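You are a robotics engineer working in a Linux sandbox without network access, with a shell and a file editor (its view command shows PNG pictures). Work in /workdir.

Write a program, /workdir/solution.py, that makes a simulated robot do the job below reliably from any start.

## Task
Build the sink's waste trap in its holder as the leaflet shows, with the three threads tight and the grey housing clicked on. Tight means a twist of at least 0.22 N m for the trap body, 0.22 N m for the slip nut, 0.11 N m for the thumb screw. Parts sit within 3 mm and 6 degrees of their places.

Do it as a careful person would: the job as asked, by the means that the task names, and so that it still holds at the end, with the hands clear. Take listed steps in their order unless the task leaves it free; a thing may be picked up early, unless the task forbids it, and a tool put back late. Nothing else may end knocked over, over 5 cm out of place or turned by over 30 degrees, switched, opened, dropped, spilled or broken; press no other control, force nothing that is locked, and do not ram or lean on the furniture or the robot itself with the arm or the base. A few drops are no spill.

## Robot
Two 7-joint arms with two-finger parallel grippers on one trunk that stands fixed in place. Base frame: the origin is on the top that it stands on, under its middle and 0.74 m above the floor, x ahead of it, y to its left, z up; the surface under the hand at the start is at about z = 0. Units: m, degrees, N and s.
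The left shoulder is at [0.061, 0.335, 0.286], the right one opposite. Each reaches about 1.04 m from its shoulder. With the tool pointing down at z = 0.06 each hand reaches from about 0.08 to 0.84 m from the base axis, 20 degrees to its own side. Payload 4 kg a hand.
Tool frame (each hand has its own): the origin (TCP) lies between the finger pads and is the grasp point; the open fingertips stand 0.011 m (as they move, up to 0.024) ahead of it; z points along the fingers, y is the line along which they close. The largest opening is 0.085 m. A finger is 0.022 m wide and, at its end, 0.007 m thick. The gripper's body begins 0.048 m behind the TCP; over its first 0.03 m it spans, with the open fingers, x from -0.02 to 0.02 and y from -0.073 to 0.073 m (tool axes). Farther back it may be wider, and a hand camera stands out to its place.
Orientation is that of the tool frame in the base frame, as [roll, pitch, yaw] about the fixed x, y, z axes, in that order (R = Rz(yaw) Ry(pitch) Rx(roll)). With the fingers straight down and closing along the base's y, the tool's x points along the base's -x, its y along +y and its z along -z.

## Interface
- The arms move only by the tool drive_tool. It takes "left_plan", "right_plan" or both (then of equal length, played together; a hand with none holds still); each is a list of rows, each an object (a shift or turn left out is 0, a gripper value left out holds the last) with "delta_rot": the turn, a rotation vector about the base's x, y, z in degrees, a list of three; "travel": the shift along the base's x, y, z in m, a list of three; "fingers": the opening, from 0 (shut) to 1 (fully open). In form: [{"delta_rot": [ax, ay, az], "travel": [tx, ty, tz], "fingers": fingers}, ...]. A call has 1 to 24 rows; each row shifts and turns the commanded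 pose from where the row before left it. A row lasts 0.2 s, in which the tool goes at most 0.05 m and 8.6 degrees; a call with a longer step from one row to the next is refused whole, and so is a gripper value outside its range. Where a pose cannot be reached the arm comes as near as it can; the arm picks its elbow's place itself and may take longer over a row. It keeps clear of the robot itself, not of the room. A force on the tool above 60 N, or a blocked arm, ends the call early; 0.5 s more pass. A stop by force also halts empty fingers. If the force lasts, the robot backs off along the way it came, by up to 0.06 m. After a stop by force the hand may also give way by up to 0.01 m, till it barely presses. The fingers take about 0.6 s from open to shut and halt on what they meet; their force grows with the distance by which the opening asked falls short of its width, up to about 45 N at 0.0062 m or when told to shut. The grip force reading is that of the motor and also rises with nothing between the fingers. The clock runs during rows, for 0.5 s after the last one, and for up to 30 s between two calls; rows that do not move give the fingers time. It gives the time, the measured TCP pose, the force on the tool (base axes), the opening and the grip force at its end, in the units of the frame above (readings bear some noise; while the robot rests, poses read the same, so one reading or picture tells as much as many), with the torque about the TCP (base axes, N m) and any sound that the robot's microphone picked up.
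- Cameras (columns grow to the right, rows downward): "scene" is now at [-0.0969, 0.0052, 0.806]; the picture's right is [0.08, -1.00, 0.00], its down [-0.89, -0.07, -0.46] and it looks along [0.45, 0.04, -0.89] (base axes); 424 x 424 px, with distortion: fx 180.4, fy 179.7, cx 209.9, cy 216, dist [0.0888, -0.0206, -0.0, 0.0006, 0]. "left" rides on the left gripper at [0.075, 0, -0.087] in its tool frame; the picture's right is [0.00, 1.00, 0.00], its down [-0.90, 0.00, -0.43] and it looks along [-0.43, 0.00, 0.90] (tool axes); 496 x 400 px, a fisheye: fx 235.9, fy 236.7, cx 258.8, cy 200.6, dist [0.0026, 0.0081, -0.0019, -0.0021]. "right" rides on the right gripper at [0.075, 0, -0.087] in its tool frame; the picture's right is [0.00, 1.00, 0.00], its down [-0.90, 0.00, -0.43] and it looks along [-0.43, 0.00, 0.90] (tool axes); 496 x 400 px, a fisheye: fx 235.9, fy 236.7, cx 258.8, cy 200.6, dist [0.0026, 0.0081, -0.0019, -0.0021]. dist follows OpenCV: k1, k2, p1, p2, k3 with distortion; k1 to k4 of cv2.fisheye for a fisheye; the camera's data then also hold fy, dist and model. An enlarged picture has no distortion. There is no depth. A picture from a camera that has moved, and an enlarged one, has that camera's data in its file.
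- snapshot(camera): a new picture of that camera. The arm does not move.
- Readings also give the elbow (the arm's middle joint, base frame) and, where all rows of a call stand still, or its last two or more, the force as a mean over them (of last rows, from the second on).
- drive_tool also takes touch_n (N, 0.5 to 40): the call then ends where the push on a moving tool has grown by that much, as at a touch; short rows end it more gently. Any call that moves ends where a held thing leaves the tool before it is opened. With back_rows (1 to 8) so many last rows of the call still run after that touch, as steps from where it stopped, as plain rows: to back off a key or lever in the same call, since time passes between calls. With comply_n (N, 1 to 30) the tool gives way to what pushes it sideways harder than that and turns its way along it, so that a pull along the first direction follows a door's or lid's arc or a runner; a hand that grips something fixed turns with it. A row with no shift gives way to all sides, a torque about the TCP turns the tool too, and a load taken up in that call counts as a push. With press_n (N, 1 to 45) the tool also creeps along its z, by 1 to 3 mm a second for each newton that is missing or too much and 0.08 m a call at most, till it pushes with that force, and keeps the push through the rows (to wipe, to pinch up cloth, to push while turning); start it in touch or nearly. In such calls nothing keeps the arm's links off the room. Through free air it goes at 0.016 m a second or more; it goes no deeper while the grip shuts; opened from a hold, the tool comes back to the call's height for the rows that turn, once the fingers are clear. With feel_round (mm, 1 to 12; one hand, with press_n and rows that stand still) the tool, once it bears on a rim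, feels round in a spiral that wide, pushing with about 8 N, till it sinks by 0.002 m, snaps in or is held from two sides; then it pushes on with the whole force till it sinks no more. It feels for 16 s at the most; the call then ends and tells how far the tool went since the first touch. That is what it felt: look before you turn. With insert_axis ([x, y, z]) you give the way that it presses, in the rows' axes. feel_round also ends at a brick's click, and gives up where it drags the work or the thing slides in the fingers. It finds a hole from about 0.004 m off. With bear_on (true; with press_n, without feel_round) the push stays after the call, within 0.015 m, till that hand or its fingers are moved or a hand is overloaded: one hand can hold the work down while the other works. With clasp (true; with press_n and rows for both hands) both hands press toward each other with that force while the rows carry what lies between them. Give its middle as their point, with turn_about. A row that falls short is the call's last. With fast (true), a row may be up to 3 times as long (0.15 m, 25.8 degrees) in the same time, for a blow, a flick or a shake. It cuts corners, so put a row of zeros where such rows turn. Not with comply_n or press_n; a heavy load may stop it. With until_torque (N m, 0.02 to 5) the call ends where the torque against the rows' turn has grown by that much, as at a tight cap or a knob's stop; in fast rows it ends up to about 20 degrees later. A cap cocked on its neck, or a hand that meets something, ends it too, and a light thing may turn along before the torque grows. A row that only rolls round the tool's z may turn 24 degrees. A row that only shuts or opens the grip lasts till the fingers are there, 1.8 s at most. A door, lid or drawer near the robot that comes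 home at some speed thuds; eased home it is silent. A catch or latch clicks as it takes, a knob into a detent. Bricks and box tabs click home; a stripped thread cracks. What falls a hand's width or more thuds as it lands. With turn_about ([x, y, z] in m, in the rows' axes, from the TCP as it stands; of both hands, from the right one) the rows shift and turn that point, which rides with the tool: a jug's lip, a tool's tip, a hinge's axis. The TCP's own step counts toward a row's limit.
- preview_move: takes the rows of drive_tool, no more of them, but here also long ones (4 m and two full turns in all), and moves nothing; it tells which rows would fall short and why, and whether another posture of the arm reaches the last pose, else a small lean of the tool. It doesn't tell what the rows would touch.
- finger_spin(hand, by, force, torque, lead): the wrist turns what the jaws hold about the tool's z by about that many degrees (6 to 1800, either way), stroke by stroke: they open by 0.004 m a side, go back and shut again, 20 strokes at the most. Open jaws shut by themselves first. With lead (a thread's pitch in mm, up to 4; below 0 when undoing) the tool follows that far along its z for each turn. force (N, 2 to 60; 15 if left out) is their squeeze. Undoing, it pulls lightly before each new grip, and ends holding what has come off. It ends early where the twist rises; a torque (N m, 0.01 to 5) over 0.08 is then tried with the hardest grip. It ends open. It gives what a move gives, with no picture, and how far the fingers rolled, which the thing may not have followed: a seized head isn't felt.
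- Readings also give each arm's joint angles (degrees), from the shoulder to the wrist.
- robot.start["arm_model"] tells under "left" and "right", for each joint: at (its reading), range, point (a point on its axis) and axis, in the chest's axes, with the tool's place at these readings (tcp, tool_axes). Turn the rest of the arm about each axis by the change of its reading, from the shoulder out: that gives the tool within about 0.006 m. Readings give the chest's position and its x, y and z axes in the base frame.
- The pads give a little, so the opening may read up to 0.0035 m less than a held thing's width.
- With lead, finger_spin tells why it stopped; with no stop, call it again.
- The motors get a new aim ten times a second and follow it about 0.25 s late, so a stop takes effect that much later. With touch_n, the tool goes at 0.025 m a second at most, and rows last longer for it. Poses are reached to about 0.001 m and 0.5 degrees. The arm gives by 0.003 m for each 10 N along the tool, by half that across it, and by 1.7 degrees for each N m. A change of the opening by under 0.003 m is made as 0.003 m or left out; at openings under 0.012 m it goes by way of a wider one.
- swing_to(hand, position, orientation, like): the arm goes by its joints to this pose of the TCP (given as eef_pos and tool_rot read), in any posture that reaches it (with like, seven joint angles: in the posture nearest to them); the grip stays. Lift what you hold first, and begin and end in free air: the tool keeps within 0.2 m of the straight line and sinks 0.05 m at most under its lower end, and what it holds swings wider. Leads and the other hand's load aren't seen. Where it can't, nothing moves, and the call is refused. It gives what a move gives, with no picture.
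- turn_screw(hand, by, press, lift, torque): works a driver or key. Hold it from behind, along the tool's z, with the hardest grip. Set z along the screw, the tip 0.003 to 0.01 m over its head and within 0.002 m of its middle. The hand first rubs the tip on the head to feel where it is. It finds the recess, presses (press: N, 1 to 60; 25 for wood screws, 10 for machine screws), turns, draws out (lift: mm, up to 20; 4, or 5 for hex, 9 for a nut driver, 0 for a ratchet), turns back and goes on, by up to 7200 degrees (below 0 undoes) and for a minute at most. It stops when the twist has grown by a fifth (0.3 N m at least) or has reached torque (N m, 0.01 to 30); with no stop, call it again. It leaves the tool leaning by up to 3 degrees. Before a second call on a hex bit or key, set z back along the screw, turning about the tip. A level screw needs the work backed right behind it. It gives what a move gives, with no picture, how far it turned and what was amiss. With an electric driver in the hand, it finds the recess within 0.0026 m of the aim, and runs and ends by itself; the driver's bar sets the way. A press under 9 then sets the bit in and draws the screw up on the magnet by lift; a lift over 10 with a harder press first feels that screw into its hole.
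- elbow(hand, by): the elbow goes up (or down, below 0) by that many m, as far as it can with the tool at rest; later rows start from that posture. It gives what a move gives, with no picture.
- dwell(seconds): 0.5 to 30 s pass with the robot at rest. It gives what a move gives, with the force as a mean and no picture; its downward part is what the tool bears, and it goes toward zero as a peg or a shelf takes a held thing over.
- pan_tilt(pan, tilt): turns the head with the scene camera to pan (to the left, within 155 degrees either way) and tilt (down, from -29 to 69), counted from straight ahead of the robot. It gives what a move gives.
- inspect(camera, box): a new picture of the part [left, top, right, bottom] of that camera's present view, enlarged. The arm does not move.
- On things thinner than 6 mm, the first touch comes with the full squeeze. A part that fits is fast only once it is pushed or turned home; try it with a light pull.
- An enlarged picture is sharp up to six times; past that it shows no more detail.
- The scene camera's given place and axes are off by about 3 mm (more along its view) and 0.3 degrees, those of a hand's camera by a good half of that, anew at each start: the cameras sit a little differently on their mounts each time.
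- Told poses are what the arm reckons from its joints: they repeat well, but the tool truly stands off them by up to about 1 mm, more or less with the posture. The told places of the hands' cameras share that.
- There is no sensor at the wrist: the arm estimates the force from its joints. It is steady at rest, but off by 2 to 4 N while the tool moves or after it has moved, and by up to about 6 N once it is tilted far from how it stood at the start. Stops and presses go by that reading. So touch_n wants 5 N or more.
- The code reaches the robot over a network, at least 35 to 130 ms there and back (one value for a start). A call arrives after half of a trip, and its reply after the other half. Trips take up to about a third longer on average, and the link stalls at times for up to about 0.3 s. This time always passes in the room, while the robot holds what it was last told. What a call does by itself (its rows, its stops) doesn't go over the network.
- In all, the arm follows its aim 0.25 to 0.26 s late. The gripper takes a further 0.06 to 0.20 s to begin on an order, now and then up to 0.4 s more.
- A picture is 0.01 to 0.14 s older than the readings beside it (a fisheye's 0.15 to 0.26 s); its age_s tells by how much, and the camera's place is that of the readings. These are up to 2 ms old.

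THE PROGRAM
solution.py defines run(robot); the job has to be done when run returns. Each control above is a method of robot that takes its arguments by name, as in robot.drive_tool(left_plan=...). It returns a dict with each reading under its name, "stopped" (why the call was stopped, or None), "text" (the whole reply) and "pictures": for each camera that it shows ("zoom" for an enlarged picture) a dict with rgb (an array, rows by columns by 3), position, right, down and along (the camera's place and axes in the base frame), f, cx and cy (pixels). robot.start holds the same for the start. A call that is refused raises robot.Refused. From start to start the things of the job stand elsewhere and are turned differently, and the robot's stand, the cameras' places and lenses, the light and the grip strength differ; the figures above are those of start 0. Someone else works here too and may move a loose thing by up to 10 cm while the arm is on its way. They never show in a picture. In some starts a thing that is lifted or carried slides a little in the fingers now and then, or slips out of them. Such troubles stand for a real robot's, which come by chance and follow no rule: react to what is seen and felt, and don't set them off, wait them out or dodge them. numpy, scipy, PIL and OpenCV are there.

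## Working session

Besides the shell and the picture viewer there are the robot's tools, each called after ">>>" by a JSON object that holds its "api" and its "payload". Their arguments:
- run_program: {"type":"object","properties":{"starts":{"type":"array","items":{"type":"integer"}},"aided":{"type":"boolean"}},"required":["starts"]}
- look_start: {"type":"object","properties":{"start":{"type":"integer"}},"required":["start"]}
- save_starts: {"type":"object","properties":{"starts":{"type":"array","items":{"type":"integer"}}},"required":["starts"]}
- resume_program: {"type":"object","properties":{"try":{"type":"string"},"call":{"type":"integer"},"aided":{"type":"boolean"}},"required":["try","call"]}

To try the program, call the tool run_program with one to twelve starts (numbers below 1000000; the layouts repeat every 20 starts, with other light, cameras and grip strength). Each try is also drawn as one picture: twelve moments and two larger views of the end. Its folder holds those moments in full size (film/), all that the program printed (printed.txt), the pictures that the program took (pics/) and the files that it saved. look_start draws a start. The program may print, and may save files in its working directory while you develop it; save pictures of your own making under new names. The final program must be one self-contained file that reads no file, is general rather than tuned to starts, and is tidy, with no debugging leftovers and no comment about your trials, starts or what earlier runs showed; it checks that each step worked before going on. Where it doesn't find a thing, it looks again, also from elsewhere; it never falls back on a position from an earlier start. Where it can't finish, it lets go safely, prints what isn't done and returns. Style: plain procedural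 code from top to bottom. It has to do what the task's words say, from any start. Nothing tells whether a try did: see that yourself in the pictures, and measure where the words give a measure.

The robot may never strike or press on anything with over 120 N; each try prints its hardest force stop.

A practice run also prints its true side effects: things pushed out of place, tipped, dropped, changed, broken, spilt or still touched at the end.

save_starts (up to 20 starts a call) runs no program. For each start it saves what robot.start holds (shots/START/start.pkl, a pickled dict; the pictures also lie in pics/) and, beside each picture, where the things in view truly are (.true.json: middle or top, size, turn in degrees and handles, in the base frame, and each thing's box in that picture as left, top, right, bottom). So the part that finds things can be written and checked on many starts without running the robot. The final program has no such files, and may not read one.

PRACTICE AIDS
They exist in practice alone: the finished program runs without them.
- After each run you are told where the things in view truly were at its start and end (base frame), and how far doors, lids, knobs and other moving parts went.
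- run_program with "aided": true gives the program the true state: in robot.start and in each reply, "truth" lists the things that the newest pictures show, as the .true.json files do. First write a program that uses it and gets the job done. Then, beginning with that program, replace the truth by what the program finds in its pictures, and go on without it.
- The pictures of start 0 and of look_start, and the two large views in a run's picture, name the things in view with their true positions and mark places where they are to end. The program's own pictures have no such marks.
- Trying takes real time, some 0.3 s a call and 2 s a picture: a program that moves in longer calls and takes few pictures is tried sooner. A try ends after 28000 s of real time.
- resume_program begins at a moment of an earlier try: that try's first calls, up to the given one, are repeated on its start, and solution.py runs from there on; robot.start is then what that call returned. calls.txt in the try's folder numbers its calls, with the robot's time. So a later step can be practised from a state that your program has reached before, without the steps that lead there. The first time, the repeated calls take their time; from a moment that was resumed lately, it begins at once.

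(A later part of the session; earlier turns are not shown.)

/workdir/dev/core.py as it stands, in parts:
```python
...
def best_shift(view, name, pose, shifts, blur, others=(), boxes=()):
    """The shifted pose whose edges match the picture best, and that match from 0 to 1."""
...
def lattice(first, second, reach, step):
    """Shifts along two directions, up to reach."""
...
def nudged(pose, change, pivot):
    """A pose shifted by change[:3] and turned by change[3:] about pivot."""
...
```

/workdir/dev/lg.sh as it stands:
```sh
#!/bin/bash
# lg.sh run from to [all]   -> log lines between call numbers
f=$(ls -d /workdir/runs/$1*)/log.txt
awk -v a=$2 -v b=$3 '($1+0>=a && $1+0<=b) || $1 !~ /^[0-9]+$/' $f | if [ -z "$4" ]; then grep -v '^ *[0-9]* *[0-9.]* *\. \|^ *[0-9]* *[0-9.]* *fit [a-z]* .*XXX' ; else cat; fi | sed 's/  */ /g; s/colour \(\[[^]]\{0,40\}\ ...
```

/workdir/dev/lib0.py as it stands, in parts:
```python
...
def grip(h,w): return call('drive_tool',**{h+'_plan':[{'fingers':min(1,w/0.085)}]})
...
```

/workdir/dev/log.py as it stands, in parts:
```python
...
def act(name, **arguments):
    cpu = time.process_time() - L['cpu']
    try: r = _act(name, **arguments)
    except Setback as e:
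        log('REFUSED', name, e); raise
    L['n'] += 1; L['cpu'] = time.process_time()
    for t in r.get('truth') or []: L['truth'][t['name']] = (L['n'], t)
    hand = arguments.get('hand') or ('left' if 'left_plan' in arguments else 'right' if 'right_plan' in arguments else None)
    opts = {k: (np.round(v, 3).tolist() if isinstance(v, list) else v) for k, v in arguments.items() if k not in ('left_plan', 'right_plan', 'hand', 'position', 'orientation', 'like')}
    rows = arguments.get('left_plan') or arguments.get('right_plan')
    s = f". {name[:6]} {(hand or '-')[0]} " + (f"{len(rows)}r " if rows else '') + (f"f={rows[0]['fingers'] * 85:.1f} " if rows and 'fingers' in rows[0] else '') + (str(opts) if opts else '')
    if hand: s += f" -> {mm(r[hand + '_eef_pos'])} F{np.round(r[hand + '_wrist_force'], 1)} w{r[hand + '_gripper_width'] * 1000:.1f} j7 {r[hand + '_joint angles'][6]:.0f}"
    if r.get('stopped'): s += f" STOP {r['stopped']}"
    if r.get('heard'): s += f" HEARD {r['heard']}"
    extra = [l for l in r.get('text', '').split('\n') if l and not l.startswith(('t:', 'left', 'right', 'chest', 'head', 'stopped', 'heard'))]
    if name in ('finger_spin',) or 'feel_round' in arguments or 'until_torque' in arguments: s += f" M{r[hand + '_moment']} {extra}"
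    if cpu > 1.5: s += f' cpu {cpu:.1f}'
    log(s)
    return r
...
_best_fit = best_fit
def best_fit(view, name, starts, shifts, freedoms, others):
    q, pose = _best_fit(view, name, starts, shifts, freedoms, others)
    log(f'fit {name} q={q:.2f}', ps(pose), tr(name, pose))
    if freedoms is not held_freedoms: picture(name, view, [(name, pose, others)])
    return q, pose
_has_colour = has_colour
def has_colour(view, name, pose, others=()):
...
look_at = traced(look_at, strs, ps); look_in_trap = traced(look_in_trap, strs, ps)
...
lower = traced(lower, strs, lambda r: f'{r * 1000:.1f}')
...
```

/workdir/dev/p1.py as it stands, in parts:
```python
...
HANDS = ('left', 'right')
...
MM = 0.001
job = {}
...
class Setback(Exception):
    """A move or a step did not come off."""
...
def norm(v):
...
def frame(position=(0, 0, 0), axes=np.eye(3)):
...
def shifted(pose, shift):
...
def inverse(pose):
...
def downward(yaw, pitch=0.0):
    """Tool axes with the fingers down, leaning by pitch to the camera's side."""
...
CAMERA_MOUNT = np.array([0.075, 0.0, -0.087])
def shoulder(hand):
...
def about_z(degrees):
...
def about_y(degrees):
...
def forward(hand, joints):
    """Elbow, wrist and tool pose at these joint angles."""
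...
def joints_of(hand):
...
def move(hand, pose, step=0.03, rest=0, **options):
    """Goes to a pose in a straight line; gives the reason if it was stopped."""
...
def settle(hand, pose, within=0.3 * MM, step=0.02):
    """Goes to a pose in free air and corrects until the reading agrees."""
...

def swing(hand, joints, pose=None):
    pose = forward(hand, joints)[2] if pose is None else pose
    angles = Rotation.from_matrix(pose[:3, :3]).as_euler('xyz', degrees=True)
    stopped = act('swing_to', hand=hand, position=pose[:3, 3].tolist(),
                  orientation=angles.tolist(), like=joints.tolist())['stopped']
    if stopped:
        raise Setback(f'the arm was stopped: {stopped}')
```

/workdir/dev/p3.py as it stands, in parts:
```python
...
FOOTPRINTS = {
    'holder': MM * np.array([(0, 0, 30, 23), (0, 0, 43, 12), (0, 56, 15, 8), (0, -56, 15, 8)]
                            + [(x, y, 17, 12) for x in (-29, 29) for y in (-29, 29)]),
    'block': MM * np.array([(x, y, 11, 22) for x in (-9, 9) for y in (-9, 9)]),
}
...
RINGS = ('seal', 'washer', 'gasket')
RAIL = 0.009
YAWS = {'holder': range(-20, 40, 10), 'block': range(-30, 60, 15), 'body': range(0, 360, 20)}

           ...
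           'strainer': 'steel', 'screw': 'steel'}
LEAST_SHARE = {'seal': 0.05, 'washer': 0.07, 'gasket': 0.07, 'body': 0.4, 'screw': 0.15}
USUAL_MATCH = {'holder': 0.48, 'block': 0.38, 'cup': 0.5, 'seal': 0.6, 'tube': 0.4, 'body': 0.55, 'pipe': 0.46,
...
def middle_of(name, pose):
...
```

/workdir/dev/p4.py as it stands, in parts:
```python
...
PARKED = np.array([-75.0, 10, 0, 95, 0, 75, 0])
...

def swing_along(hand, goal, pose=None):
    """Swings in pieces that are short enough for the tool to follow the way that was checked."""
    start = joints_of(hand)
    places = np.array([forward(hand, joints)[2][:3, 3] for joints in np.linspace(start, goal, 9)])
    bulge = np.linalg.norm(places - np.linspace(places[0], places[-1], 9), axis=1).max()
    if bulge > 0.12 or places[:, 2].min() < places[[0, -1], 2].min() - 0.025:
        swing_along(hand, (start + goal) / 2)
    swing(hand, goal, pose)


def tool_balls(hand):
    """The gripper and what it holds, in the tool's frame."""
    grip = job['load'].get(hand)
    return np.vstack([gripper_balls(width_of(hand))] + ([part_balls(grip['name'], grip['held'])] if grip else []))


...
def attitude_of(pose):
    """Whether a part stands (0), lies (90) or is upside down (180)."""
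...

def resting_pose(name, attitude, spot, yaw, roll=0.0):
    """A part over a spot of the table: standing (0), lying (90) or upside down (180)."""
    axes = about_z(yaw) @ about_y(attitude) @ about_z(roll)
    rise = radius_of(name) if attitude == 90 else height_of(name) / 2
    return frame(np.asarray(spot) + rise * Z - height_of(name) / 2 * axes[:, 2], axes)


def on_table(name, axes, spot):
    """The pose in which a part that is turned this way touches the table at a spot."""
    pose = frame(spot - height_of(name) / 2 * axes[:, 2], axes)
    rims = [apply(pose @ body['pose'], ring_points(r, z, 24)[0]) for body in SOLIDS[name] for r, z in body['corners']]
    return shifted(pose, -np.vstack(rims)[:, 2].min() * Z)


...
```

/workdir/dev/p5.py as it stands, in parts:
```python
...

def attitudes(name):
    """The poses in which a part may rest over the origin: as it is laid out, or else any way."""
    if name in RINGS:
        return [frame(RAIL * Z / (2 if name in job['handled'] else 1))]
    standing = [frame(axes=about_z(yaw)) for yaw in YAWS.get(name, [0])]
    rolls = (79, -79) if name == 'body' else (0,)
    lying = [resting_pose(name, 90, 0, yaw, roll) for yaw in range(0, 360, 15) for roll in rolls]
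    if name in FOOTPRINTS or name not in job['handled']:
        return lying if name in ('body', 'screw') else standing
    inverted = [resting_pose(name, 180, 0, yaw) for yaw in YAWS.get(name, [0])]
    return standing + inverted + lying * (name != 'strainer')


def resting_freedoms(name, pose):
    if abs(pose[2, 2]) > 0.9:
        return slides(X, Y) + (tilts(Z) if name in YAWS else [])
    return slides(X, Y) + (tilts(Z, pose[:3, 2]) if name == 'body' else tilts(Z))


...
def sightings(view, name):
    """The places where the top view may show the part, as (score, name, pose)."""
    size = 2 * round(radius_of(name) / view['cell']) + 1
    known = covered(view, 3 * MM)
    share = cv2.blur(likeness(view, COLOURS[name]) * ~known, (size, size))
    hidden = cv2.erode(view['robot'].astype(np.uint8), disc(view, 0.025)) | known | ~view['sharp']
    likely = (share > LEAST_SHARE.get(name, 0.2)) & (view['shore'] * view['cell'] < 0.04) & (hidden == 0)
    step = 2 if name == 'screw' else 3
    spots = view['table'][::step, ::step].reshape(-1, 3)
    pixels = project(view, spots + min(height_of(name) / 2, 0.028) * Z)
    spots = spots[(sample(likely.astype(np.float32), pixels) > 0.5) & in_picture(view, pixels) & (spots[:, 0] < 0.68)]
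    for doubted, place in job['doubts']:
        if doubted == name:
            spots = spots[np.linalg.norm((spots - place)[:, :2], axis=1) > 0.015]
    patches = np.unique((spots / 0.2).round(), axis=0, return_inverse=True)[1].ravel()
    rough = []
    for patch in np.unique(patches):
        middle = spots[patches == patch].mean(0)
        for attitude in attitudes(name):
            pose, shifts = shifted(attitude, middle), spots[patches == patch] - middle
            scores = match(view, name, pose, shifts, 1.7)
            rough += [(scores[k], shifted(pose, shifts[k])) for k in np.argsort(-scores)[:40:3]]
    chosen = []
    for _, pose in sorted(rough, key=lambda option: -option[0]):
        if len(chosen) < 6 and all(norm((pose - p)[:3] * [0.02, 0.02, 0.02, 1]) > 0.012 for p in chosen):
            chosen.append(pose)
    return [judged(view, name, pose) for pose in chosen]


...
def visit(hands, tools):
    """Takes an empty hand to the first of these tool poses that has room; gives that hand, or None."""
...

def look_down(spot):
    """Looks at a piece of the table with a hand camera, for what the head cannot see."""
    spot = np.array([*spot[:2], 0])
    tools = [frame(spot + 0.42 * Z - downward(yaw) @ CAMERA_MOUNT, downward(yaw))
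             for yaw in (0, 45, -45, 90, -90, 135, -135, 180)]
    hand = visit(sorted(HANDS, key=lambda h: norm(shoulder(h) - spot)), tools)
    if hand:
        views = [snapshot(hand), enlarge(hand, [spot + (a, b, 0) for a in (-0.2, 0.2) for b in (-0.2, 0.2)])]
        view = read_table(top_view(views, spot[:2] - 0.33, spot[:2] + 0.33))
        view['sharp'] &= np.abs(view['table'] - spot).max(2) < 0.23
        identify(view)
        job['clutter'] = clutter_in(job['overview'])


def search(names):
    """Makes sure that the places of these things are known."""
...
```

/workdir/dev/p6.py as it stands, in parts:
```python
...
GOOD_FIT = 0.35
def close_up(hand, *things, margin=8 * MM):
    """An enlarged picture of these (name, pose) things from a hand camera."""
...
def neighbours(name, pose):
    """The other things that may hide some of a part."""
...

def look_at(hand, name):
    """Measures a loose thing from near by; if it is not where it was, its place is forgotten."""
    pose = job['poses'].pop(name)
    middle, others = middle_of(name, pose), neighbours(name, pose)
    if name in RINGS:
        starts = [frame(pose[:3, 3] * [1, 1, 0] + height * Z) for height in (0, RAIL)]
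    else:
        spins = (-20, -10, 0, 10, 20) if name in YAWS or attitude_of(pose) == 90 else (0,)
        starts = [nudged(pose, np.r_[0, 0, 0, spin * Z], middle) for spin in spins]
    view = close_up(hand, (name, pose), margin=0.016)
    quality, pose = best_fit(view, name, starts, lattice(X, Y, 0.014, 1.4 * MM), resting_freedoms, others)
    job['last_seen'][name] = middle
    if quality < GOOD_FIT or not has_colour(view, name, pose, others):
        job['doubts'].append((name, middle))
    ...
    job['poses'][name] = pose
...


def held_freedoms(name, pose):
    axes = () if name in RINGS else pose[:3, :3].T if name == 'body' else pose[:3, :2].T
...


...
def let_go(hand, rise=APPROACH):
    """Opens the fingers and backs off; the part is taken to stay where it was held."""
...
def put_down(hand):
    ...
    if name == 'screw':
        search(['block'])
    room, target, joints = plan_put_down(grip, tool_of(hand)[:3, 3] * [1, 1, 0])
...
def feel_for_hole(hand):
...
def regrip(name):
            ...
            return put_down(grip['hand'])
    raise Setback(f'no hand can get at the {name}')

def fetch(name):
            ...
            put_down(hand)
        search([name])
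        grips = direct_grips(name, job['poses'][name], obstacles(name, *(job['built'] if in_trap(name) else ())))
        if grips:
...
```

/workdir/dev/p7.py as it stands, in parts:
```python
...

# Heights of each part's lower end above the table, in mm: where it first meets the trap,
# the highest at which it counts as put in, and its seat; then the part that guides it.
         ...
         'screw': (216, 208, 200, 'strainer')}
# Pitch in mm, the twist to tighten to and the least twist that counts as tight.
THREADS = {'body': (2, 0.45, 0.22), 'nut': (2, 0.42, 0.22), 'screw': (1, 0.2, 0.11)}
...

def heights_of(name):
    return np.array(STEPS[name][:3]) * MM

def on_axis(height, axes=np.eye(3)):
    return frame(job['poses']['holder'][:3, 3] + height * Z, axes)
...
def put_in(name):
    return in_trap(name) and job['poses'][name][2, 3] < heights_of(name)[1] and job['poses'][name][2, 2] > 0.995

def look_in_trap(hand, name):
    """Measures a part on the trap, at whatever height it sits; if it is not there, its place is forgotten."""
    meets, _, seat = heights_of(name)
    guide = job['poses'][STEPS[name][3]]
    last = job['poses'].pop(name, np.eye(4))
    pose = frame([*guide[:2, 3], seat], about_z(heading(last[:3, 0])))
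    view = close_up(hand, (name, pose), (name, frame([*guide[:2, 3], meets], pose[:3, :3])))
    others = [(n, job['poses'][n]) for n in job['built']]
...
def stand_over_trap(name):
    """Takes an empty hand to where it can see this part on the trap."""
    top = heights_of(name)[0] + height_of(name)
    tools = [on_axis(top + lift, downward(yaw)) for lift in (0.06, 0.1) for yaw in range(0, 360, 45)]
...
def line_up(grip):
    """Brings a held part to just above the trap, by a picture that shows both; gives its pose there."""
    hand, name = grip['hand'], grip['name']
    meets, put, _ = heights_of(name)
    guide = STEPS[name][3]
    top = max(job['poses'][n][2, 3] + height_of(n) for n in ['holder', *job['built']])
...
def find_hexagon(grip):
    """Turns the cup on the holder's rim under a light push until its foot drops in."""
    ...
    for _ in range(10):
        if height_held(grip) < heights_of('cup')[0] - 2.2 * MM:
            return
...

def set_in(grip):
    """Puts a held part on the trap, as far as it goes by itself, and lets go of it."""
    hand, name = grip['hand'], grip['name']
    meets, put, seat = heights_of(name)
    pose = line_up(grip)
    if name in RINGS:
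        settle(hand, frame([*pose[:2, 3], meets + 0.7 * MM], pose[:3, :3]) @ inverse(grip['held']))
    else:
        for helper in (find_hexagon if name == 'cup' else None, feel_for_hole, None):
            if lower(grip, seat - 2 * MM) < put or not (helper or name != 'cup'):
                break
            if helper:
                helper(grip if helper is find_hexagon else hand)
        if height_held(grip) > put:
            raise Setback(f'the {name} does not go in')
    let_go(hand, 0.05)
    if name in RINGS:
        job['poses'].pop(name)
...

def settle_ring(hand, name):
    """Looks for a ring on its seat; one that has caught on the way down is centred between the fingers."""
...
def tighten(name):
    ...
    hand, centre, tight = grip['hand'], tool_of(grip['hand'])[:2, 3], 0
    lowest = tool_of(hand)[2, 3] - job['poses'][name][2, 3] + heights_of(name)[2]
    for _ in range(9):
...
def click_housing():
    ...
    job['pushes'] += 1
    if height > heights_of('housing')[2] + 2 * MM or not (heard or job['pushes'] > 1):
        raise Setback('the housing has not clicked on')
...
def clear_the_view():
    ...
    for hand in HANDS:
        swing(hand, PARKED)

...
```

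View /tmp/a.png

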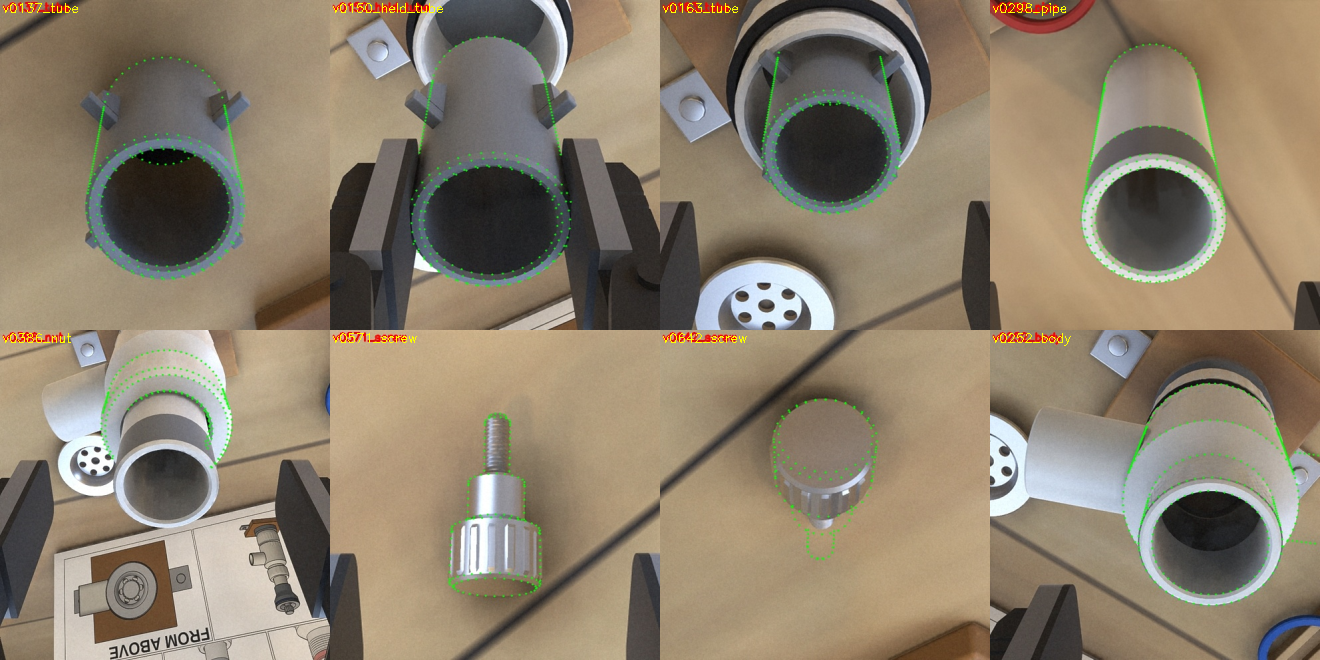

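```bash
cd /workdir/dev; cat > ed.py <<'EOF'
def sub(f, a, b, n=1):
    s = open('/workdir/dev/' + f).read()
    assert s.count(a) >= 1, (f, a[:60])
    assert n == 0 or s.count(a) == n, (f, a[:60], s.count(a))
    open('/workdir/dev/' + f, 'w').write(s.replace(a, b))
def cut(f, start, end, new):
    s = open('/workdir/dev/' + f).read()
    assert s.count(start) == 1, (f, start, s.count(start))
    i = s.index(start); k = s.index(end, i + len(start)) if end else len(s)
    open('/workdir/dev/' + f, 'w').write(s[:i] + new + s[k:])
EOF
python3 - <<'EOF'
from ed import *
sub('p3.py', "LEAST_SHARE = {'seal': 0.05, 'washer': 0.07, 'gasket': 0.07, 'body': 0.4, 'screw': 0.15}", "LEAST_SHARE = {'seal': 0.07, 'washer': 0.07, 'gasket': 0.07, 'body': 0.35, 'screw': 0.12, 'pipe': 0.08, 'cup': 0.1}")
sub('p5.py', "LEAST_SHARE.get(name, 0.2)", "LEAST_SHARE.get(name, 0.17)")
sub('p3.py', "YAWS = {", "SLANTS = {'housing': (75,), 'screw': (90, 75), 'strainer': ()}\nYAWS = {")
cut('p4.py', "def resting_pose(", "def on_table(", "")
cut('p5.py', "def attitudes(", "def resting_freedoms(", '''def attitudes(name):
    """The poses in which a part may rest over the origin: as it is laid out, or else any way."""
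    handled = name in job['handled']
    if name in RINGS:
        return [frame(RAIL * Z)] + [frame()] * handled
    standing = [frame(axes=about_z(yaw)) for yaw in YAWS.get(name, [0])]
    if name in FOOTPRINTS or not (handled or name in ('body', 'screw')):
        return standing
    lying = [on_table(name, about_y(slant) @ about_z(roll), 0) for roll in ((79, -79) if name == 'body' else (0,))
             for slant in SLANTS.get(name, (90,))[:1 + handled]]
    lying = [frame(axes=about_z(yaw)) @ pose for yaw in range(0, 360, 15) for pose in lying]
    inverted = [pose @ on_table(name, about_y(180), 0) for pose in standing]
    return lying + handled * (inverted + standing * (name != 'screw'))


''')
cut('p4.py', "def swing_along(", "def tool_balls(", '''def swing_along(hand, goal, pose=None):
    """Swings in pieces that are short enough for the tool to follow the way that was checked."""
    start = joints_of(hand)
    places = np.array([forward(hand, joints)[2][:3, 3] for joints in np.linspace(start, goal, 9)])
    bulge = np.linalg.norm(places - np.linspace(places[0], places[-1], 9), axis=1).max()
    if bulge < 0.12 and places[:, 2].min() > places[[0, -1], 2].min() - 0.025 and swing(hand, goal, pose):
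        return
    if np.abs(goal - start).max() > 12:
        swing_along(hand, (start + goal) / 2)
        swing_along(hand, goal, pose)
    elif move(hand, forward(hand, goal)[2] if pose is None else pose):
        raise Setback('the arm was stopped on its way')


''')
cut('p1.py', "def swing(", None, '''def swing(hand, joints, pose=None):
    """Goes to a posture by the joints; gives whether the robot took the order."""
    pose = forward(hand, joints)[2] if pose is None else pose
    angles = Rotation.from_matrix(pose[:3, :3]).as_euler('xyz', degrees=True)
    try:
        reply = act('swing_to', hand=hand, position=pose[:3, 3].tolist(),
                    orientation=angles.tolist(), like=joints.tolist())
    except Setback:
        return False
    if reply['stopped']:
        raise Setback(f"the arm was stopped: {reply['stopped']}")
    return True
''')
sub('p7.py', "        swing(hand, PARKED)", "        swing_along(hand, PARKED)")
# examine
sub('p6.py', '''def best_fit(view, name, starts, shifts, freedoms, others):
    """Searches from these poses over these shifts and refines; gives the share that matched and the pose."""
    rough = [best_shift(view, name, start, shifts, 0.8, others, view['boxes']) for start in starts]
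    fits = []
    for _, pose in sorted(rough, key=lambda option: -option[0])[:2]:''', '''def best_fit(view, name, starts, shifts, freedoms, others):
    """Searches from these poses over these shifts and refines; gives the share that matched and the pose."""
    rough = [best_shift(view, name, start, shifts, 0.8, others, view['boxes']) for start in starts]
    fits = []
    for _, pose in sorted(rough, key=lambda option: -option[0])[:2 + len(starts) // 8]:''')
cut('p6.py', "def look_at(", "def held_freedoms(", '''def look_at(hand, name, fallen=False):
    """Measures a loose thing from near by; if it is not where it was, its place is forgotten."""
    pose = job['poses'].pop(name)
    middle, others = middle_of(name, pose), neighbours(name, pose)
    if name in RINGS or fallen:
        starts = [shifted(attitude, middle * [1, 1, 0]) for attitude in attitudes(name)]
    else:
        spins = (-20, -10, 0, 10, 20) if name in YAWS or attitude_of(pose) == 90 else (0,)
        starts = [nudged(pose, np.r_[0, 0, 0, spin * Z], middle) for spin in spins]
    reach = 0.026 if fallen else 0.014
    view = close_up(hand, (name, pose), margin=reach + 2 * MM)
    quality, pose = best_fit(view, name, starts, lattice(X, Y, reach, 1.4 * MM), resting_freedoms, others)
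    job['last_seen'][name] = middle
    if quality < GOOD_FIT or not has_colour(view, name, pose, others):
        job['doubts'].append((name, middle))
        raise Setback(f'the {name} is not where it was seen')
    job['poses'][name] = pose
    return pose


def locate(name):
    """Makes sure of a part's place; one that has got lost is looked at from above, to see how it lies."""
    if name in job['poses']:
        return
    search([name])
    if name in job['handled']:
        hand = look_from_above(middle_of(name, job['poses'][name]), (0.24, 0.3, 0.38, 0.45))
        if hand:
            look_at(hand, name, fallen=True)


''')
sub('p6.py', "        search([name])\n        grips = direct", "        locate(name)\n        grips = direct")
sub('p6.py', "        search(['block'])", "        locate('block')")
sub('p6.py', "    raise Setback(f'no hand can get at the {name}')", "    job['doubts'].append((name, middle_of(name, job['poses'].pop(name))))\n    raise Setback(f'no hand can get at the {name}')")
cut('p5.py', "def look_down(", "    if hand:\n", '''def look_from_above(spot, heights):
    """Takes a hand's camera over a spot of the table; gives that hand, or None."""
    tools = [frame([*spot[:2], height] - downward(yaw) @ CAMERA_MOUNT, downward(yaw))
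             for height in heights for yaw in (0, 45, -45, 90, -90, 135, -135, 180)]
    return visit(sorted(HANDS, key=lambda h: norm((shoulder(h) - spot)[:2])), tools)


def look_down(spot):
    """Looks at a piece of the table with a hand camera, for what the head cannot see."""
    spot = np.array([*spot[:2], 0])
    hand = look_from_above(spot, (0.42,))
''')
# steps
cut('p7.py', "# Heights of each part", "# Pitch in mm", '''# Heights of each part's lower end above the table, in mm: where it first meets the trap, where it
# may be let go, the highest at which it counts as put in, and its seat; then the part that guides it.
STEPS = {'cup': (23, 15, 14, 12, 'holder'), 'seal': (74, 74.7, 59.5, 57.3, 'cup'),
         'tube': (74, 41, 39.5, 37, 'cup'), 'body': (74, 69.5, 69.5, 61, 'cup'),
         'pipe': (143, 101, 99.5, 97, 'body'), 'washer': (193, 193.7, 145.5, 143, 'pipe'),
         'nut': (193, 150, 149.5, 129, 'pipe'), 'housing': (193, 179, 178.5, 175, 'pipe'),
         'gasket': (221, 221.7, 219, 217.4, 'housing'), 'strainer': (222, 219, 215, 213, 'housing'),
         'screw': (216, 209, 208, 200, 'strainer')}
''')
cut('p7.py', "def heights_of(", "def on_axis(", '''def step_of(name):
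    *heights, guide = STEPS[name]
    return dict(zip(('meets', 'release', 'put', 'seat'), np.array(heights) * MM), guide=guide)


''')
s = open('p7.py').read()
s = s.replace("heights_of(name)[1]", "step_of(name)['put']").replace("heights_of(name)[0]", "step_of(name)['meets']").replace("heights_of(name)[2]", "step_of(name)['seat']")
s = s.replace("heights_of('cup')[0]", "step_of('cup')['meets']").replace("heights_of('housing')[2]", "step_of('housing')['seat']").replace("STEPS[name][3]", "step_of(name)['guide']")
s = s.replace("    meets, _, seat = heights_of(name)\n", "    meets, seat = step_of(name)['meets'], step_of(name)['seat']\n")
s = s.replace("    meets, put, _ = heights_of(name)\n", "    meets, put = step_of(name)['meets'], step_of(name)['put']\n")
open('p7.py', 'w').write(s)
cut('p7.py', "def set_in(", "def settle_ring(", '''def set_in(grip):
    """Puts a held part on the trap, as far as it goes by itself, and lets go of it."""
    hand, name, step = grip['hand'], grip['name'], step_of(grip['name'])
    pose = line_up(grip)
    if name in RINGS:
        settle(hand, frame([*pose[:2, 3], step['release']], pose[:3, :3]) @ inverse(grip['held']))
        let_go(hand, 0.05)
        return settle_ring(hand, name)
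    if lower(grip, step['seat'] - 2 * MM) > step['release']:
        find_hexagon(grip) if name == 'cup' else feel_for_hole(hand)
        if lower(grip, step['seat'] - 2 * MM) > step['release']:
            raise Setback(f'the {name} does not go in')
    let_go(hand, 0.05)
    look_in_trap(hand, name)


''')
sub('p7.py', "    view = close_up(hand, (name, pose), (name, frame([*guide[:2, 3], meets], pose[:3, :3])))", "    view = close_up(hand, (name, pose), (name, frame([*guide[:2, 3], meets], pose[:3, :3] @ about_z(180))))")
sub('log.py', "def look_at", "def look_at") if False else None
EOF
grep -n "resting_pose\|heights_of" p*.py; ./build.sh log.py
```

```text
(no output)
```

>>> {"api": "run_program", "payload": {"starts": [1,2,3,4], "aided": true}}

```text
start 1: the program ran to its end; ended at 1945 s after 866 calls; force stops 0; side effects: none; picture: runs/039_start1/film.png
truly, at the start (base frame, m): trap cup middle [0.44, 0.189, 0.031], turned -163.0 degrees; cup seal middle [0.302, 0.316, 0.011], turned -83.0 degrees; dip tube middle [0.235, 0.0, 0.03], turned 36.0 degrees; inlet pipe middle [0.26, 0.226, 0.048], turned -1.0 degrees; pipe washer middle [0.387, 0.325, 0.012], turned -83.0 degrees; waste gasket middle [0.471, 0.335, 0.011], turned -83.0 degrees; waste strainer middle [0.154, 0.18, 0.006], turned -53.0 degrees; trap body middle [0.419, 0.047, 0.025], turned 127.0 degrees; slip nut middle [0.248, 0.593, 0.012], turned -29.0 degrees; waste housing middle [0.165, 0.34, 0.023], turned -47.0 degrees; thumb screw middle [0.316, 0.043, 0.01], turned 48.0 degrees; screw block middle [0.288, 0.465, 0.011], turned -90.0 degrees; trap leaflet middle [0.62, 0.176, 0.133], turned -91.0 degrees; soap grate middle [0.378, -0.155, 0.007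], turned -86.0 degrees; black pump head middle [0.264, -0.16, 0.009], turned -90.0 degrees; seal rest middle [0.387, 0.325, 0.005], turned -83.0 degrees
truly, at the end (base frame, m): trap cup middle [0.348, 0.15, 0.043], turned -150.0 degrees; cup seal middle [0.348, 0.151, 0.059], turned -83.0 degrees; inlet pipe middle [0.347, 0.151, 0.145], turned -1.0 degrees; pipe washer middle [0.347, 0.151, 0.189], turned -89.0 degrees; waste gasket middle [0.471, 0.335, 0.011], turned -83.0 degrees; waste strainer middle [0.154, 0.18, 0.006], turned -53.0 degrees; trap body middle [0.363, 0.143, 0.102], turned -27.0 degrees; slip nut middle [0.248, 0.593, 0.012], turned -29.0 degrees; waste housing middle [0.165, 0.34, 0.023], turned -47.0 degrees; thumb screw middle [0.316, 0.043, 0.01], turned 48.0 degrees; long pump tube middle [0.408, -0.764, 0.07], turned -90.0 degrees; short pump tube middle [0.408, -0.816, 0.085], turned -90.0 degrees; pump block middle [0.408, -0.79, 0.047], turned -90.0 degrees; tall flask middle [0.438, -0.635, 0.055], turned -90.0 degrees; screw block middle [0.288, 0.465, 0.011], turned -90.0 degrees; bamboo tray middle [0.308, 0.95, 0.018], turned -90.0 degrees
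Setback: the washer has not slid to its seat.
Setback: the washer is nowhere to be seen.
Setback: the washer is nowhere to be seen.
Setback: the washer is nowhere to be seen.
Setback: the washer is nowhere to be seen.
Setback: the washer is nowhere to be seen.
Setback: the washer is nowhere to be seen.
Setback: the washer is nowhere to be seen.
Not done: washer, nut, housing, gasket, strainer, screw.

start 2: the program ran to its end; ended at 1618 s after 724 calls; force stops 0; side effects: none; picture: runs/039_start2/film.png
truly, at the start (base frame, m): trap cup middle [0.188, -0.227, 0.031], turned -132.0 degrees; cup seal middle [0.19, 0.081, 0.011], turned -87.0 degrees; dip tube middle [0.232, -0.087, 0.03], turned 144.0 degrees; inlet pipe middle [0.294, 0.009, 0.048], turned 30.0 degrees; pipe washer middle [0.275, 0.085, 0.012], turned -87.0 degrees; waste gasket middle [0.36, 0.089, 0.011], turned -87.0 degrees; waste strainer middle [0.447, 0.244, 0.006], turned 4.0 degrees; trap body middle [0.34, -0.188, 0.025], turned 154.0 degrees; slip nut middle [0.454, -0.047, 0.012], turned 138.0 degrees; waste housing middle [0.106, 0.205, 0.023], turned -27.0 degrees; thumb screw middle [0.348, 0.325, 0.01], turned 74.0 degrees; trap leaflet middle [0.622, 0.01, 0.133], turned -90.0 degrees; screw block middle [0.288, 0.265, 0.011], turned -90.0 degrees; soap grate middle [0.378, -0.355, 0.007], turned -86.0 degrees; black pump head middle [0.265, -0.36, 0.009], turned -90.0 degrees; short flask middle [0.438, -0.435, 0.04], turned -90.0 degrees
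truly, at the end (base frame, m): trap cup middle [0.349, -0.05, 0.043], turned -30.0 degrees; cup seal middle [0.348, -0.05, 0.059], turned -97.0 degrees; dip tube middle [0.349, -0.05, 0.067], turned 143.0 degrees; inlet pipe middle [0.349, -0.05, 0.145], turned 32.0 degrees; pipe washer middle [0.349, -0.05, 0.146], turned -77.0 degrees; waste gasket middle [0.349, -0.05, 0.219], turned -87.0 degrees; waste strainer middle [0.349, -0.051, 0.218], turned 5.0 degrees; trap body middle [0.349, -0.067, 0.102], turned -90.0 degrees; slip nut middle [0.349, -0.05, 0.141], turned 123.0 degrees; waste housing middle [0.349, -0.05, 0.198], turned -30.0 degrees; thumb screw middle [0.349, -0.05, 0.22], turned -86.0 degrees; bamboo tray middle [0.308, 0.75, 0.018], turned -90.0 degrees; stone stand middle [0.323, -0.632, 0.011], turned -90.0 degrees; black collar middle [0.258, -0.435, 0.013], turned -90.0 degrees; tall flask middle [0.438, -0.835, 0.055], turned -90.0 degrees; bristle head middle [0.443, -0.735, 0.023], turned -90.0 degrees
Setback: the fingers did not get hold of the seal.
The trap is built, tight and clicked on.

start 3: the program ran to its end; ended at 1952 s after 878 calls; force stops 0; side effects: none; picture: runs/039_start3/film.png
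truly, at the start (base frame, m): trap cup middle [0.237, -0.078, 0.031], turned 62.0 degrees; cup seal middle [0.225, 0.107, 0.011], turned -90.0 degrees; dip tube middle [0.222, -0.235, 0.03], turned -8.0 degrees; inlet pipe middle [0.119, 0.221, 0.048], turned -156.0 degrees; pipe washer middle [0.31, 0.107, 0.012], turned -90.0 degrees; waste gasket middle [0.395, 0.108, 0.011], turned -90.0 degrees; waste strainer middle [0.195, 0.321, 0.006], turned -61.0 degrees; trap body middle [0.349, -0.217, 0.025], turned -106.0 degrees; slip nut middle [0.597, 0.273, 0.012], turned -34.0 degrees; waste housing middle [0.404, 0.262, 0.023], turned -142.0 degrees; thumb screw middle [0.386, 0.023, 0.01], turned -122.0 degrees; trap leaflet middle [0.595, 0.004, 0.133], turned -90.0 degrees; screw block middle [0.288, 0.265, 0.011], turned -90.0 degrees; seal rest middle [0.31, 0.107, 0.005], turned -90.0 degrees; soap grate middle [0.378, -0.355, 0.007], turned -86.0 degrees; short flask middle [0.438, -0.435, 0.04], turned -90.0 degrees
truly, at the end (base frame, m): trap cup middle [0.348, -0.05, 0.043], turned 29.0 degrees; cup seal middle [0.349, -0.05, 0.059], turned -90.0 degrees; inlet pipe middle [0.348, -0.05, 0.145], turned -157.0 degrees; pipe washer middle [0.348, -0.049, 0.19], turned -84.0 degrees; waste gasket middle [0.394, 0.108, 0.011], turned -90.0 degrees; waste strainer middle [0.195, 0.321, 0.006], turned -61.0 degrees; trap body middle [0.348, -0.067, 0.102], turned -89.0 degrees; slip nut middle [0.597, 0.273, 0.012], turned -34.0 degrees; waste housing middle [0.404, 0.262, 0.023], turned -142.0 degrees; thumb screw middle [0.386, 0.023, 0.01], turned -122.0 degrees; bamboo tray middle [0.308, 0.75, 0.018], turned -90.0 degrees; stone stand middle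 [0.323, -0.632, 0.011], turned -90.0 degrees; black collar middle [0.258, -0.435, 0.013], turned -90.0 degrees; tall flask middle [0.438, -0.835, 0.055], turned -90.0 degrees; bristle head middle [0.443, -0.735, 0.023], turned -90.0 degrees; long pump tube middle [0.408, -0.964, 0.07], turned -90.0 degrees
Setback: the washer has not slid to its seat.
Setback: the washer is nowhere to be seen.
Setback: the washer is nowhere to be seen.
Setback: the washer is nowhere to be seen.
Setback: the washer is nowhere to be seen.
Setback: the washer is nowhere to be seen.
Setback: the washer is nowhere to be seen.
Setback: the washer is nowhere to be seen.
Not done: washer, nut, housing, gasket, strainer, screw.

start 4: the program ran to its end; ended at 296 s after 161 calls; force stops 0; side effects: trap body is still touched; picture: runs/039_start4/film.png
truly, at the start (base frame, m): trap cup middle [0.075, -0.167, 0.031], turned 141.0 degrees; cup seal middle [0.24, 0.031, 0.011], turned -89.0 degrees; dip tube middle [0.22, -0.198, 0.03], turned 54.0 degrees; inlet pipe middle [0.254, 0.102, 0.048], turned 1.0 degrees; pipe washer middle [0.325, 0.033, 0.012], turned -89.0 degrees; waste gasket middle [0.41, 0.034, 0.011], turned -89.0 degrees; waste strainer middle [0.007, 0.117, 0.006], turned -80.0 degrees; trap body middle [0.39, -0.095, 0.026], turned 158.0 degrees; slip nut middle [0.156, -0.035, 0.012], turned -4.0 degrees; waste housing middle [0.398, 0.258, 0.023], turned -28.0 degrees; thumb screw middle [0.37, 0.156, 0.01], turned 129.0 degrees; trap leaflet middle [0.573, -0.015, 0.133], turned -89.0 degrees; seal rest middle [0.325, 0.033, 0.005], turned -89.0 degrees; soap grate middle [0.328, -0.405, 0.007], turned -86.0 degrees; short flask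 middle [0.388, -0.485, 0.04], turned -90.0 degrees; screw block middle [0.238, 0.215, 0.011], turned -90.0 degrees
truly, at the end (base frame, m): trap cup middle [0.298, -0.1, 0.043], turned 148.0 degrees; cup seal middle [0.298, -0.1, 0.059], turned -89.0 degrees; dip tube middle [0.298, -0.1, 0.067], turned 53.0 degrees; inlet pipe middle [0.254, 0.102, 0.048], turned 1.0 degrees; pipe washer middle [0.324, 0.033, 0.012], turned -89.0 degrees; waste gasket middle [0.409, 0.034, 0.011], turned -89.0 degrees; waste strainer middle [0.007, 0.117, 0.006], turned -80.0 degrees; trap body middle [0.402, -0.074, 0.143], turned 158.0 degrees; slip nut middle [0.156, -0.035, 0.012], turned -4.0 degrees; waste housing middle [0.398, 0.258, 0.023], turned -28.0 degrees; thumb screw middle [0.37, 0.156, 0.01], turned 129.0 degrees; trap leaflet middle [0.573, -0.015, 0.133], turned -89.0 degrees; seal rest middle [0.324, 0.033, 0.005], turned -89.0 degrees; bamboo tray middle [0.258, 0.7, 0.018], turned -90.0 degrees; screw block middle [0.238, 0.215, 0.011], turned -90.0 degrees; soap grate middle [0.328, -0.405, 0.007], turned -86.0 degrees
Setback: there is no clear way for the arm.
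Setback: there is no clear way for the arm.
Setback: there is no clear way for the arm.
Setback: there is no clear way for the arm.
Setback: there is no clear way for the arm.
Setback: there is no clear way for the arm.
Setback: there is no clear way for the arm.
Setback: there is no clear way for the arm.
Setback: there is no clear way for the arm.
Setback: there is no clear way for the arm.
Setback: there is no clear way for the arm.
Setback: there is no clear way for the arm.
Setback: there is no clear way for the arm.
Setback: there is no clear way for the arm.
Setback: there is no clear way for the arm.
Setback: there is no clear way for the arm.
Not done: body, pipe, washer, nut, housing, gasket, strainer, screw.
```

```bash
cd /workdir/dev; sed -i 's#f=$(ls -d /workdir/runs/$1\*)/log.txt#f=$(ls -d /workdir/runs/$1 2>/dev/null || ls -d /workdir/runs/$1*)/log.txt#' lg.sh; tail -qn1 ../runs/039_start*/log.txt; grep -n "install washer" ../runs/039_start[13]/log.txt | head -3; n=$(grep -m1 "install washer" ../runs/039_start1/log.txt | awk '{print $1}'); W=170 ./lg.sh 039_start1 $((n+14)) $((n+52)) all | cut -c1-170
```

```text
 866  1945.0 end; real 772 cpu 105
 722  1617.6 end; real 955 cpu 57
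 877  1952.2 end; real 780 cpu 102
 161   295.9 end; real 159 cpu 39
../runs/039_start1/log.txt:405: 263   580.0 > install washer
../runs/039_start1/log.txt:517: 346   702.9 > install washer
../runs/039_start1/log.txt:620: 420   877.4 > install washer
 277 607.6 . drive_ l 1r -> [367.3 325.5 41.4] F[-0.4 1.8 -0.3] w6.7 j7 87
 278 609.5 . drive_ l 7r -> [366.9 325.6 93.3] F[-0.6 0.6 -0.1] w6.7 j7 87
 278 609.5 > set_in washer left lean 0 w 3.8 room 21.6
 278 609.5 > line_up washer left lean 0 w 3.8 room 21.6
 279 610.8 . swing_ l -> [367.5 326.9 139.8] F[ 0.1 0.6 -0.2] w6.7 j7 88
 280 613.2 . swing_ l -> [328.9 150.2 273.0] F[-0.2 0.8 -0.5] w6.7 j7 56
 281 614.2 . swing_ l -> [329.3 150.4 243.0] F[-0.7 0.8 0.1] w6.7 j7 56
 282 615.4 . drive_ l 3r -> [329.2 150.4 243.2] F[-0.6 0.9 0.1] w6.7 j7 56
 283 615.4 . inspec - {'camera': 'left', 'box': [167, 169, 285, 288]}
 283 615.4 fit washer q=0.76 [345.0 150.2 219.4] tilt 0.0 yaw -0 | TRUE [346.0 150.0 222.0] tilt 1 yaw -83.0 z [219.0 226.0] err [-1.0 0.2 0.4]
 283 615.4 held washer q=0.76 [345.0 150.3 219.3] tilt 0.0 yaw -0 moved [-2.7 -0.0 0.6] | TRUE [346.0 150.0 222.0] tilt 1 yaw -83.0 z [219.0 226.0] err [-1.0 0.3 0.4]
 284 616.3 . drive_ l 1r {'touch_n': 8} -> [330.7 150.3 243.1] F[-0.5 1.3 0. ] w6.7 j7 56
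 285 617.4 . drive_ l 3r {'touch_n': 8} -> [330.7 150.0 228.7] F[ 0.3 0.8 -0.4] w6.7 j7 57
 286 618.6 . drive_ l 3r -> [330.8 150.0 229.0] F[ 0.2 0.7 -0.4] w6.7 j7 57
 287 618.6 . inspec - {'camera': 'left', 'box': [173, 154, 285, 266]}
 287 618.6 fit washer q=0.75 [346.5 149.9 205.1] tilt 0.0 yaw -0 | TRUE [348.0 150.0 208.0] tilt 1 yaw -83.0 z [205.0 211.0] err [-1.5 -0.1 0.1]
 287 618.6 held washer q=0.76 [346.5 149.9 205.1] tilt 0.0 yaw -0 moved [-0.0 0.0 -0.0] | TRUE [348.0 150.0 208.0] tilt 1 yaw -83.0 z [205.0 211.0] err [-1.5 -0.1 0.1]
 288 620.5 . drive_ l 6r -> [330.4 150.8 219.1] F[-0.3 0.9 0. ] w6.7 j7 57
 289 621.9 . drive_ l 4r -> [330.7 151.0 217.6] F[0.4 0.5 0.5] w6.7 j7 57
 290 623.2 . drive_ l 4r -> [330.7 151.0 217.6] F[0.5 0.6 0.5] w6.7 j7 57
 291 624.6 . drive_ l 4r -> [330.7 149.7 217.5] F[-0.4 1. -0.1] w6.7 j7 56
 292 625.9 . drive_ l 4r -> [330.9 150.7 217.6] F[-0.1 1.1 0. ] w6.7 j7 57
 293 627.3 . drive_ l 4r -> [330.8 150.7 217.5] F[-0.1 1.2 0. ] w6.7 j7 57
 293 627.3 > let_go left 
 294 628.7 . drive_ l 1r f=14.7 -> [330.4 150.8 217.3] F[ 0.3 1.1 -0.2] w14.8 j7 57
 295 630.9 . drive_ l 8r -> [330.2 150.9 267.6] F[-0.7 0. -0.4] w14.8 j7 57
 295 630.9 > settle_ring left washer
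 295 630.9 > look_in_trap left washer
 296 630.9 . inspec - {'camera': 'left', 'box': [194, 145, 277, 228]}
 296 630.9 fit washer q=0.58 [346.6 152.9 179.5] tilt 0.0 yaw 0 | TRUE [347.0 151.0 189.0] tilt 18 yaw -89.0 z [178.0 199.0] err [-0.4 1.9 -6.4]
 296 630.9 < look_in_trap [346.6 152.9 179.5] tilt 0.0 yaw 0 col [0.07, 0.07, 0.07, 0.06, 0.06, 0.05, 0.08
 297 632.4 . drive_ l 1r f=63.1 -> [330.2 150.9 267.5] F[-0.7 -0.3 -0.4] w63.6 j7 57
 298 633.9 . drive_ l 5r -> [346.3 150.1 249.1] F[-0.8 1.9 -0.3] w63.6 j7 58
 299 635.3 . drive_ l 4r -> [346.9 150.0 250.1] F[ 0. 1.3 -0.7] w63.6 j7 58
 300 636.6 . drive_ l 4r -> [346.9 150.1 249.2] F[0.4 0.5 0. ] w63.6 j7 58
 301 638.0 . drive_ l 4r -> [347.0 150.2 250.2] F[0.5 0.8 0.2] w63.6 j7 58
 302 639.3 . drive_ l 4r -> [346.6 150.2 249.7] F[-0.2 0.9 0.7] w63.6 j7 59
 303 641.9 . drive_ l 10r {'touch_n': 10} -> [346.8 150.7 201.6] F[-0.8 -0.3 0.6] w63.6 j7 58
 304 643.2 . drive_ l 4r -> [346.5 149.9 199.6] F[-0.2 0.5 0.4] w63.6 j7 58
 305 644.6 . drive_ l 4r -> [346.5 150.0 199.5] F[-0.1 0.4 0.5] w63.6 j7 58
 306 645.9 . drive_ l 4r -> [346.3 151.2 199.6] F[0.2 0.3 0.9] w63.6 j7 58
 307 647.3 . drive_ l 4r -> [347.5 150.0 200.5] F[-0.7 0.5 1.6] w63.6 j7 58
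 308 648.6 . drive_ l 4r -> [346.2 150.1 199.4] F[-0.4 1.4 0.8] w63.6 j7 57
 309 649.5 . drive_ l 1r f=41.1 -> [346.1 150.0 199.5] F[-0.8 1.3 0.6] w41.7 j7 58
 310 650.5 . drive_ l 1r f=63.1 -> [346.2 150.0 199.6] F[-0.9 1.4 0.6] w63.6 j7 58
 311 652.6 . drive_ l 8r -> [346.9 150.7 249.4] F[-1.3 0.9 -0.3] w63.6 j7 59
 311 652.6 > look_in_trap left washer
 312 652.6 . inspec - {'camera': 'left', 'box': [212, 151, 303, 242]}
 312 652.6 fit washer q=0.60 [345.7 155.4 173.0] tilt 0.0 yaw 0 | TRUE [347.0 151.0 189.0] tilt 18 yaw -89.0 z [178.0 199.0] err [-1.3 4.4 -13.0]
 312 652.6 !! look_in_trap: the washer is not to be seen on the trap [0.0, 0.0, 0.0, 0.05, 0.02, 0.08, 0.11, 0.17, 0.15, 0.21, 0.18, 0.25, 0.28, 0.33, 0.4, 0.37, 0.35, 0.
 313 653.8 . drive_ l 1r f=63.1 -> [346.9 150.7 249.4] F[-1.5 0.9 -0.3] w63.6 j7 59
 314 657.5 . drive_ l 16r -> [346.8 150.9 263.7] F[-0.6 1.1 0.1] w63.6 j7 -30
 315 658.9 . drive_ l 4r -> [347.0 150.0 262.8] F[-0.3 0.1 0.8] w63.6 j7 -31
```

```bash
cd /workdir/runs; ls 039_start1/*washer*.jpg | head -8; ls 039_start3/*washer*.jpg | head -8; python3 ../dev/mont.py /tmp/a.png 4 330 $(ls 039_start1/*washer*.jpg | sed -n '2,5p') $(ls 039_start3/*washer*.jpg | sed -n '2,5p'); cd ../dev;  n=$(grep -m1 "install washer" ../runs/039_start3/log.txt | awk '{print $1}'); W=170 ./lg.sh 039_start3 $((n+19)) $((n+36)) all | cut -c1-150
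```

```text
039_start1/v0269_washer.jpg
039_start1/v0283_held_washer.jpg
039_start1/v0287_held_washer.jpg
039_start1/v0296_washer.jpg
039_start1/v0312_washer.jpg
039_start1/v0328_washer.jpg
039_start1/v0344_washer.jpg
039_start3/v0273_washer.jpg
039_start3/v0286_held_washer.jpg
039_start3/v0290_held_washer.jpg
039_start3/v0303_washer.jpg
039_start3/v0313_washer.jpg
039_start3/v0325_washer.jpg
039_start3/v0341_washer.jpg
 285 625.8 . drive_ l 3r -> [334.2 -37.0 242.7] F[0.5 2.9 1.3] w7.2 j7 82
 286 625.8 . inspec - {'camera': 'left', 'box': [177, 186, 279, 288]}
 286 625.8 fit washer q=0.62 [353.0 -45.0 208.5] tilt 0.0 yaw 0 | TRUE [346.0 -48.0 222.0] tilt 3 yaw -87.0 z [218.0 227.0] err [7.0 3.0 -10.4]
 286 625.8 held washer q=0.74 [344.1 -48.0 222.2] tilt 0.0 yaw 0 moved [-3.6 1.7 4.1] | TRUE [346.0 -48.0 222.0] tilt 3 yaw -87.0 z [218.0 227.0] err 
 287 626.6 . drive_ l 1r {'touch_n': 8} -> [337.4 -37.7 243.1] F[-0.6 1.8 1.2] w7.2 j7 82
 288 628.0 . drive_ l 4r {'touch_n': 8} -> [336.1 -38.1 224.7] F[-0.3 -0.6 2.4] w7.2 j7 82
 289 629.1 . drive_ l 3r -> [335.9 -38.2 225.2] F[-0.2 -0.7 2.5] w7.2 j7 82
 290 629.1 . inspec - {'camera': 'left', 'box': [178, 159, 290, 270]}
 290 629.1 fit washer q=0.74 [345.8 -49.6 205.0] tilt 0.0 yaw 0 | TRUE [348.0 -50.0 205.0] tilt 3 yaw -87.0 z [200.0 209.0] err [-2.2 0.4 3.0]
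 290 629.1 held washer q=0.74 [345.8 -49.6 204.8] tilt 0.0 yaw 0 moved [0.1 -0.3 0.2] | TRUE [348.0 -50.0 205.0] tilt 3 yaw -87.0 z [200.0 209.0] err 
 291 631.1 . drive_ l 6r -> [338.1 -37.6 217.0] F[-1.4 -1.1 5.4] w7.2 j7 82
 292 632.4 . drive_ l 4r -> [337.6 -37.0 216.9] F[-0.8 -1.3 7.2] w7.2 j7 82
 293 633.8 . drive_ l 4r -> [337.7 -37.5 216.8] F[-1.4 -0.5 10.7] w7.2 j7 82
 294 635.1 . drive_ l 4r -> [337.7 -37.5 216.7] F[-1.6 -0.4 12.3] w7.2 j7 82
 295 636.5 . drive_ l 4r -> [337.8 -37.1 216.6] F[-1.8 -1. 13.4] w7.2 j7 82
 296 637.8 . drive_ l 4r -> [337.6 -37.5 216.5] F[-1.6 -0.6 17.4] w7.2 j7 82
 297 639.1 . drive_ l 4r -> [337.5 -37.7 216.6] F[-1.7 -0.1 20.3] w7.2 j7 82
 298 640.5 . drive_ l 4r -> [337.7 -37.6 216.5] F[-2.1 -0.2 24.9] w7.2 j7 82
 299 641.8 . drive_ l 4r -> [338.0 -37.8 216.4] F[-2.8 0.7 28.9] w7.2 j7 82
 300 643.2 . drive_ l 4r -> [337.8 -37.7 216.4] F[-2. 0.4 32.1] w7.2 j7 82
 300 643.2 > let_go left 
 301 645.2 . drive_ l 1r f=14.7 -> [337.9 -37.9 217.7] F[-1.6 0.6 3.1] w15.2 j7 82
 302 647.4 . drive_ l 8r -> [334.7 -33.7 248.1] F[-0.3 -0.3 0.4] w15.2 j7 82
 302 647.4 > settle_ring left washer
 302 647.4 > look_in_trap left washer
```

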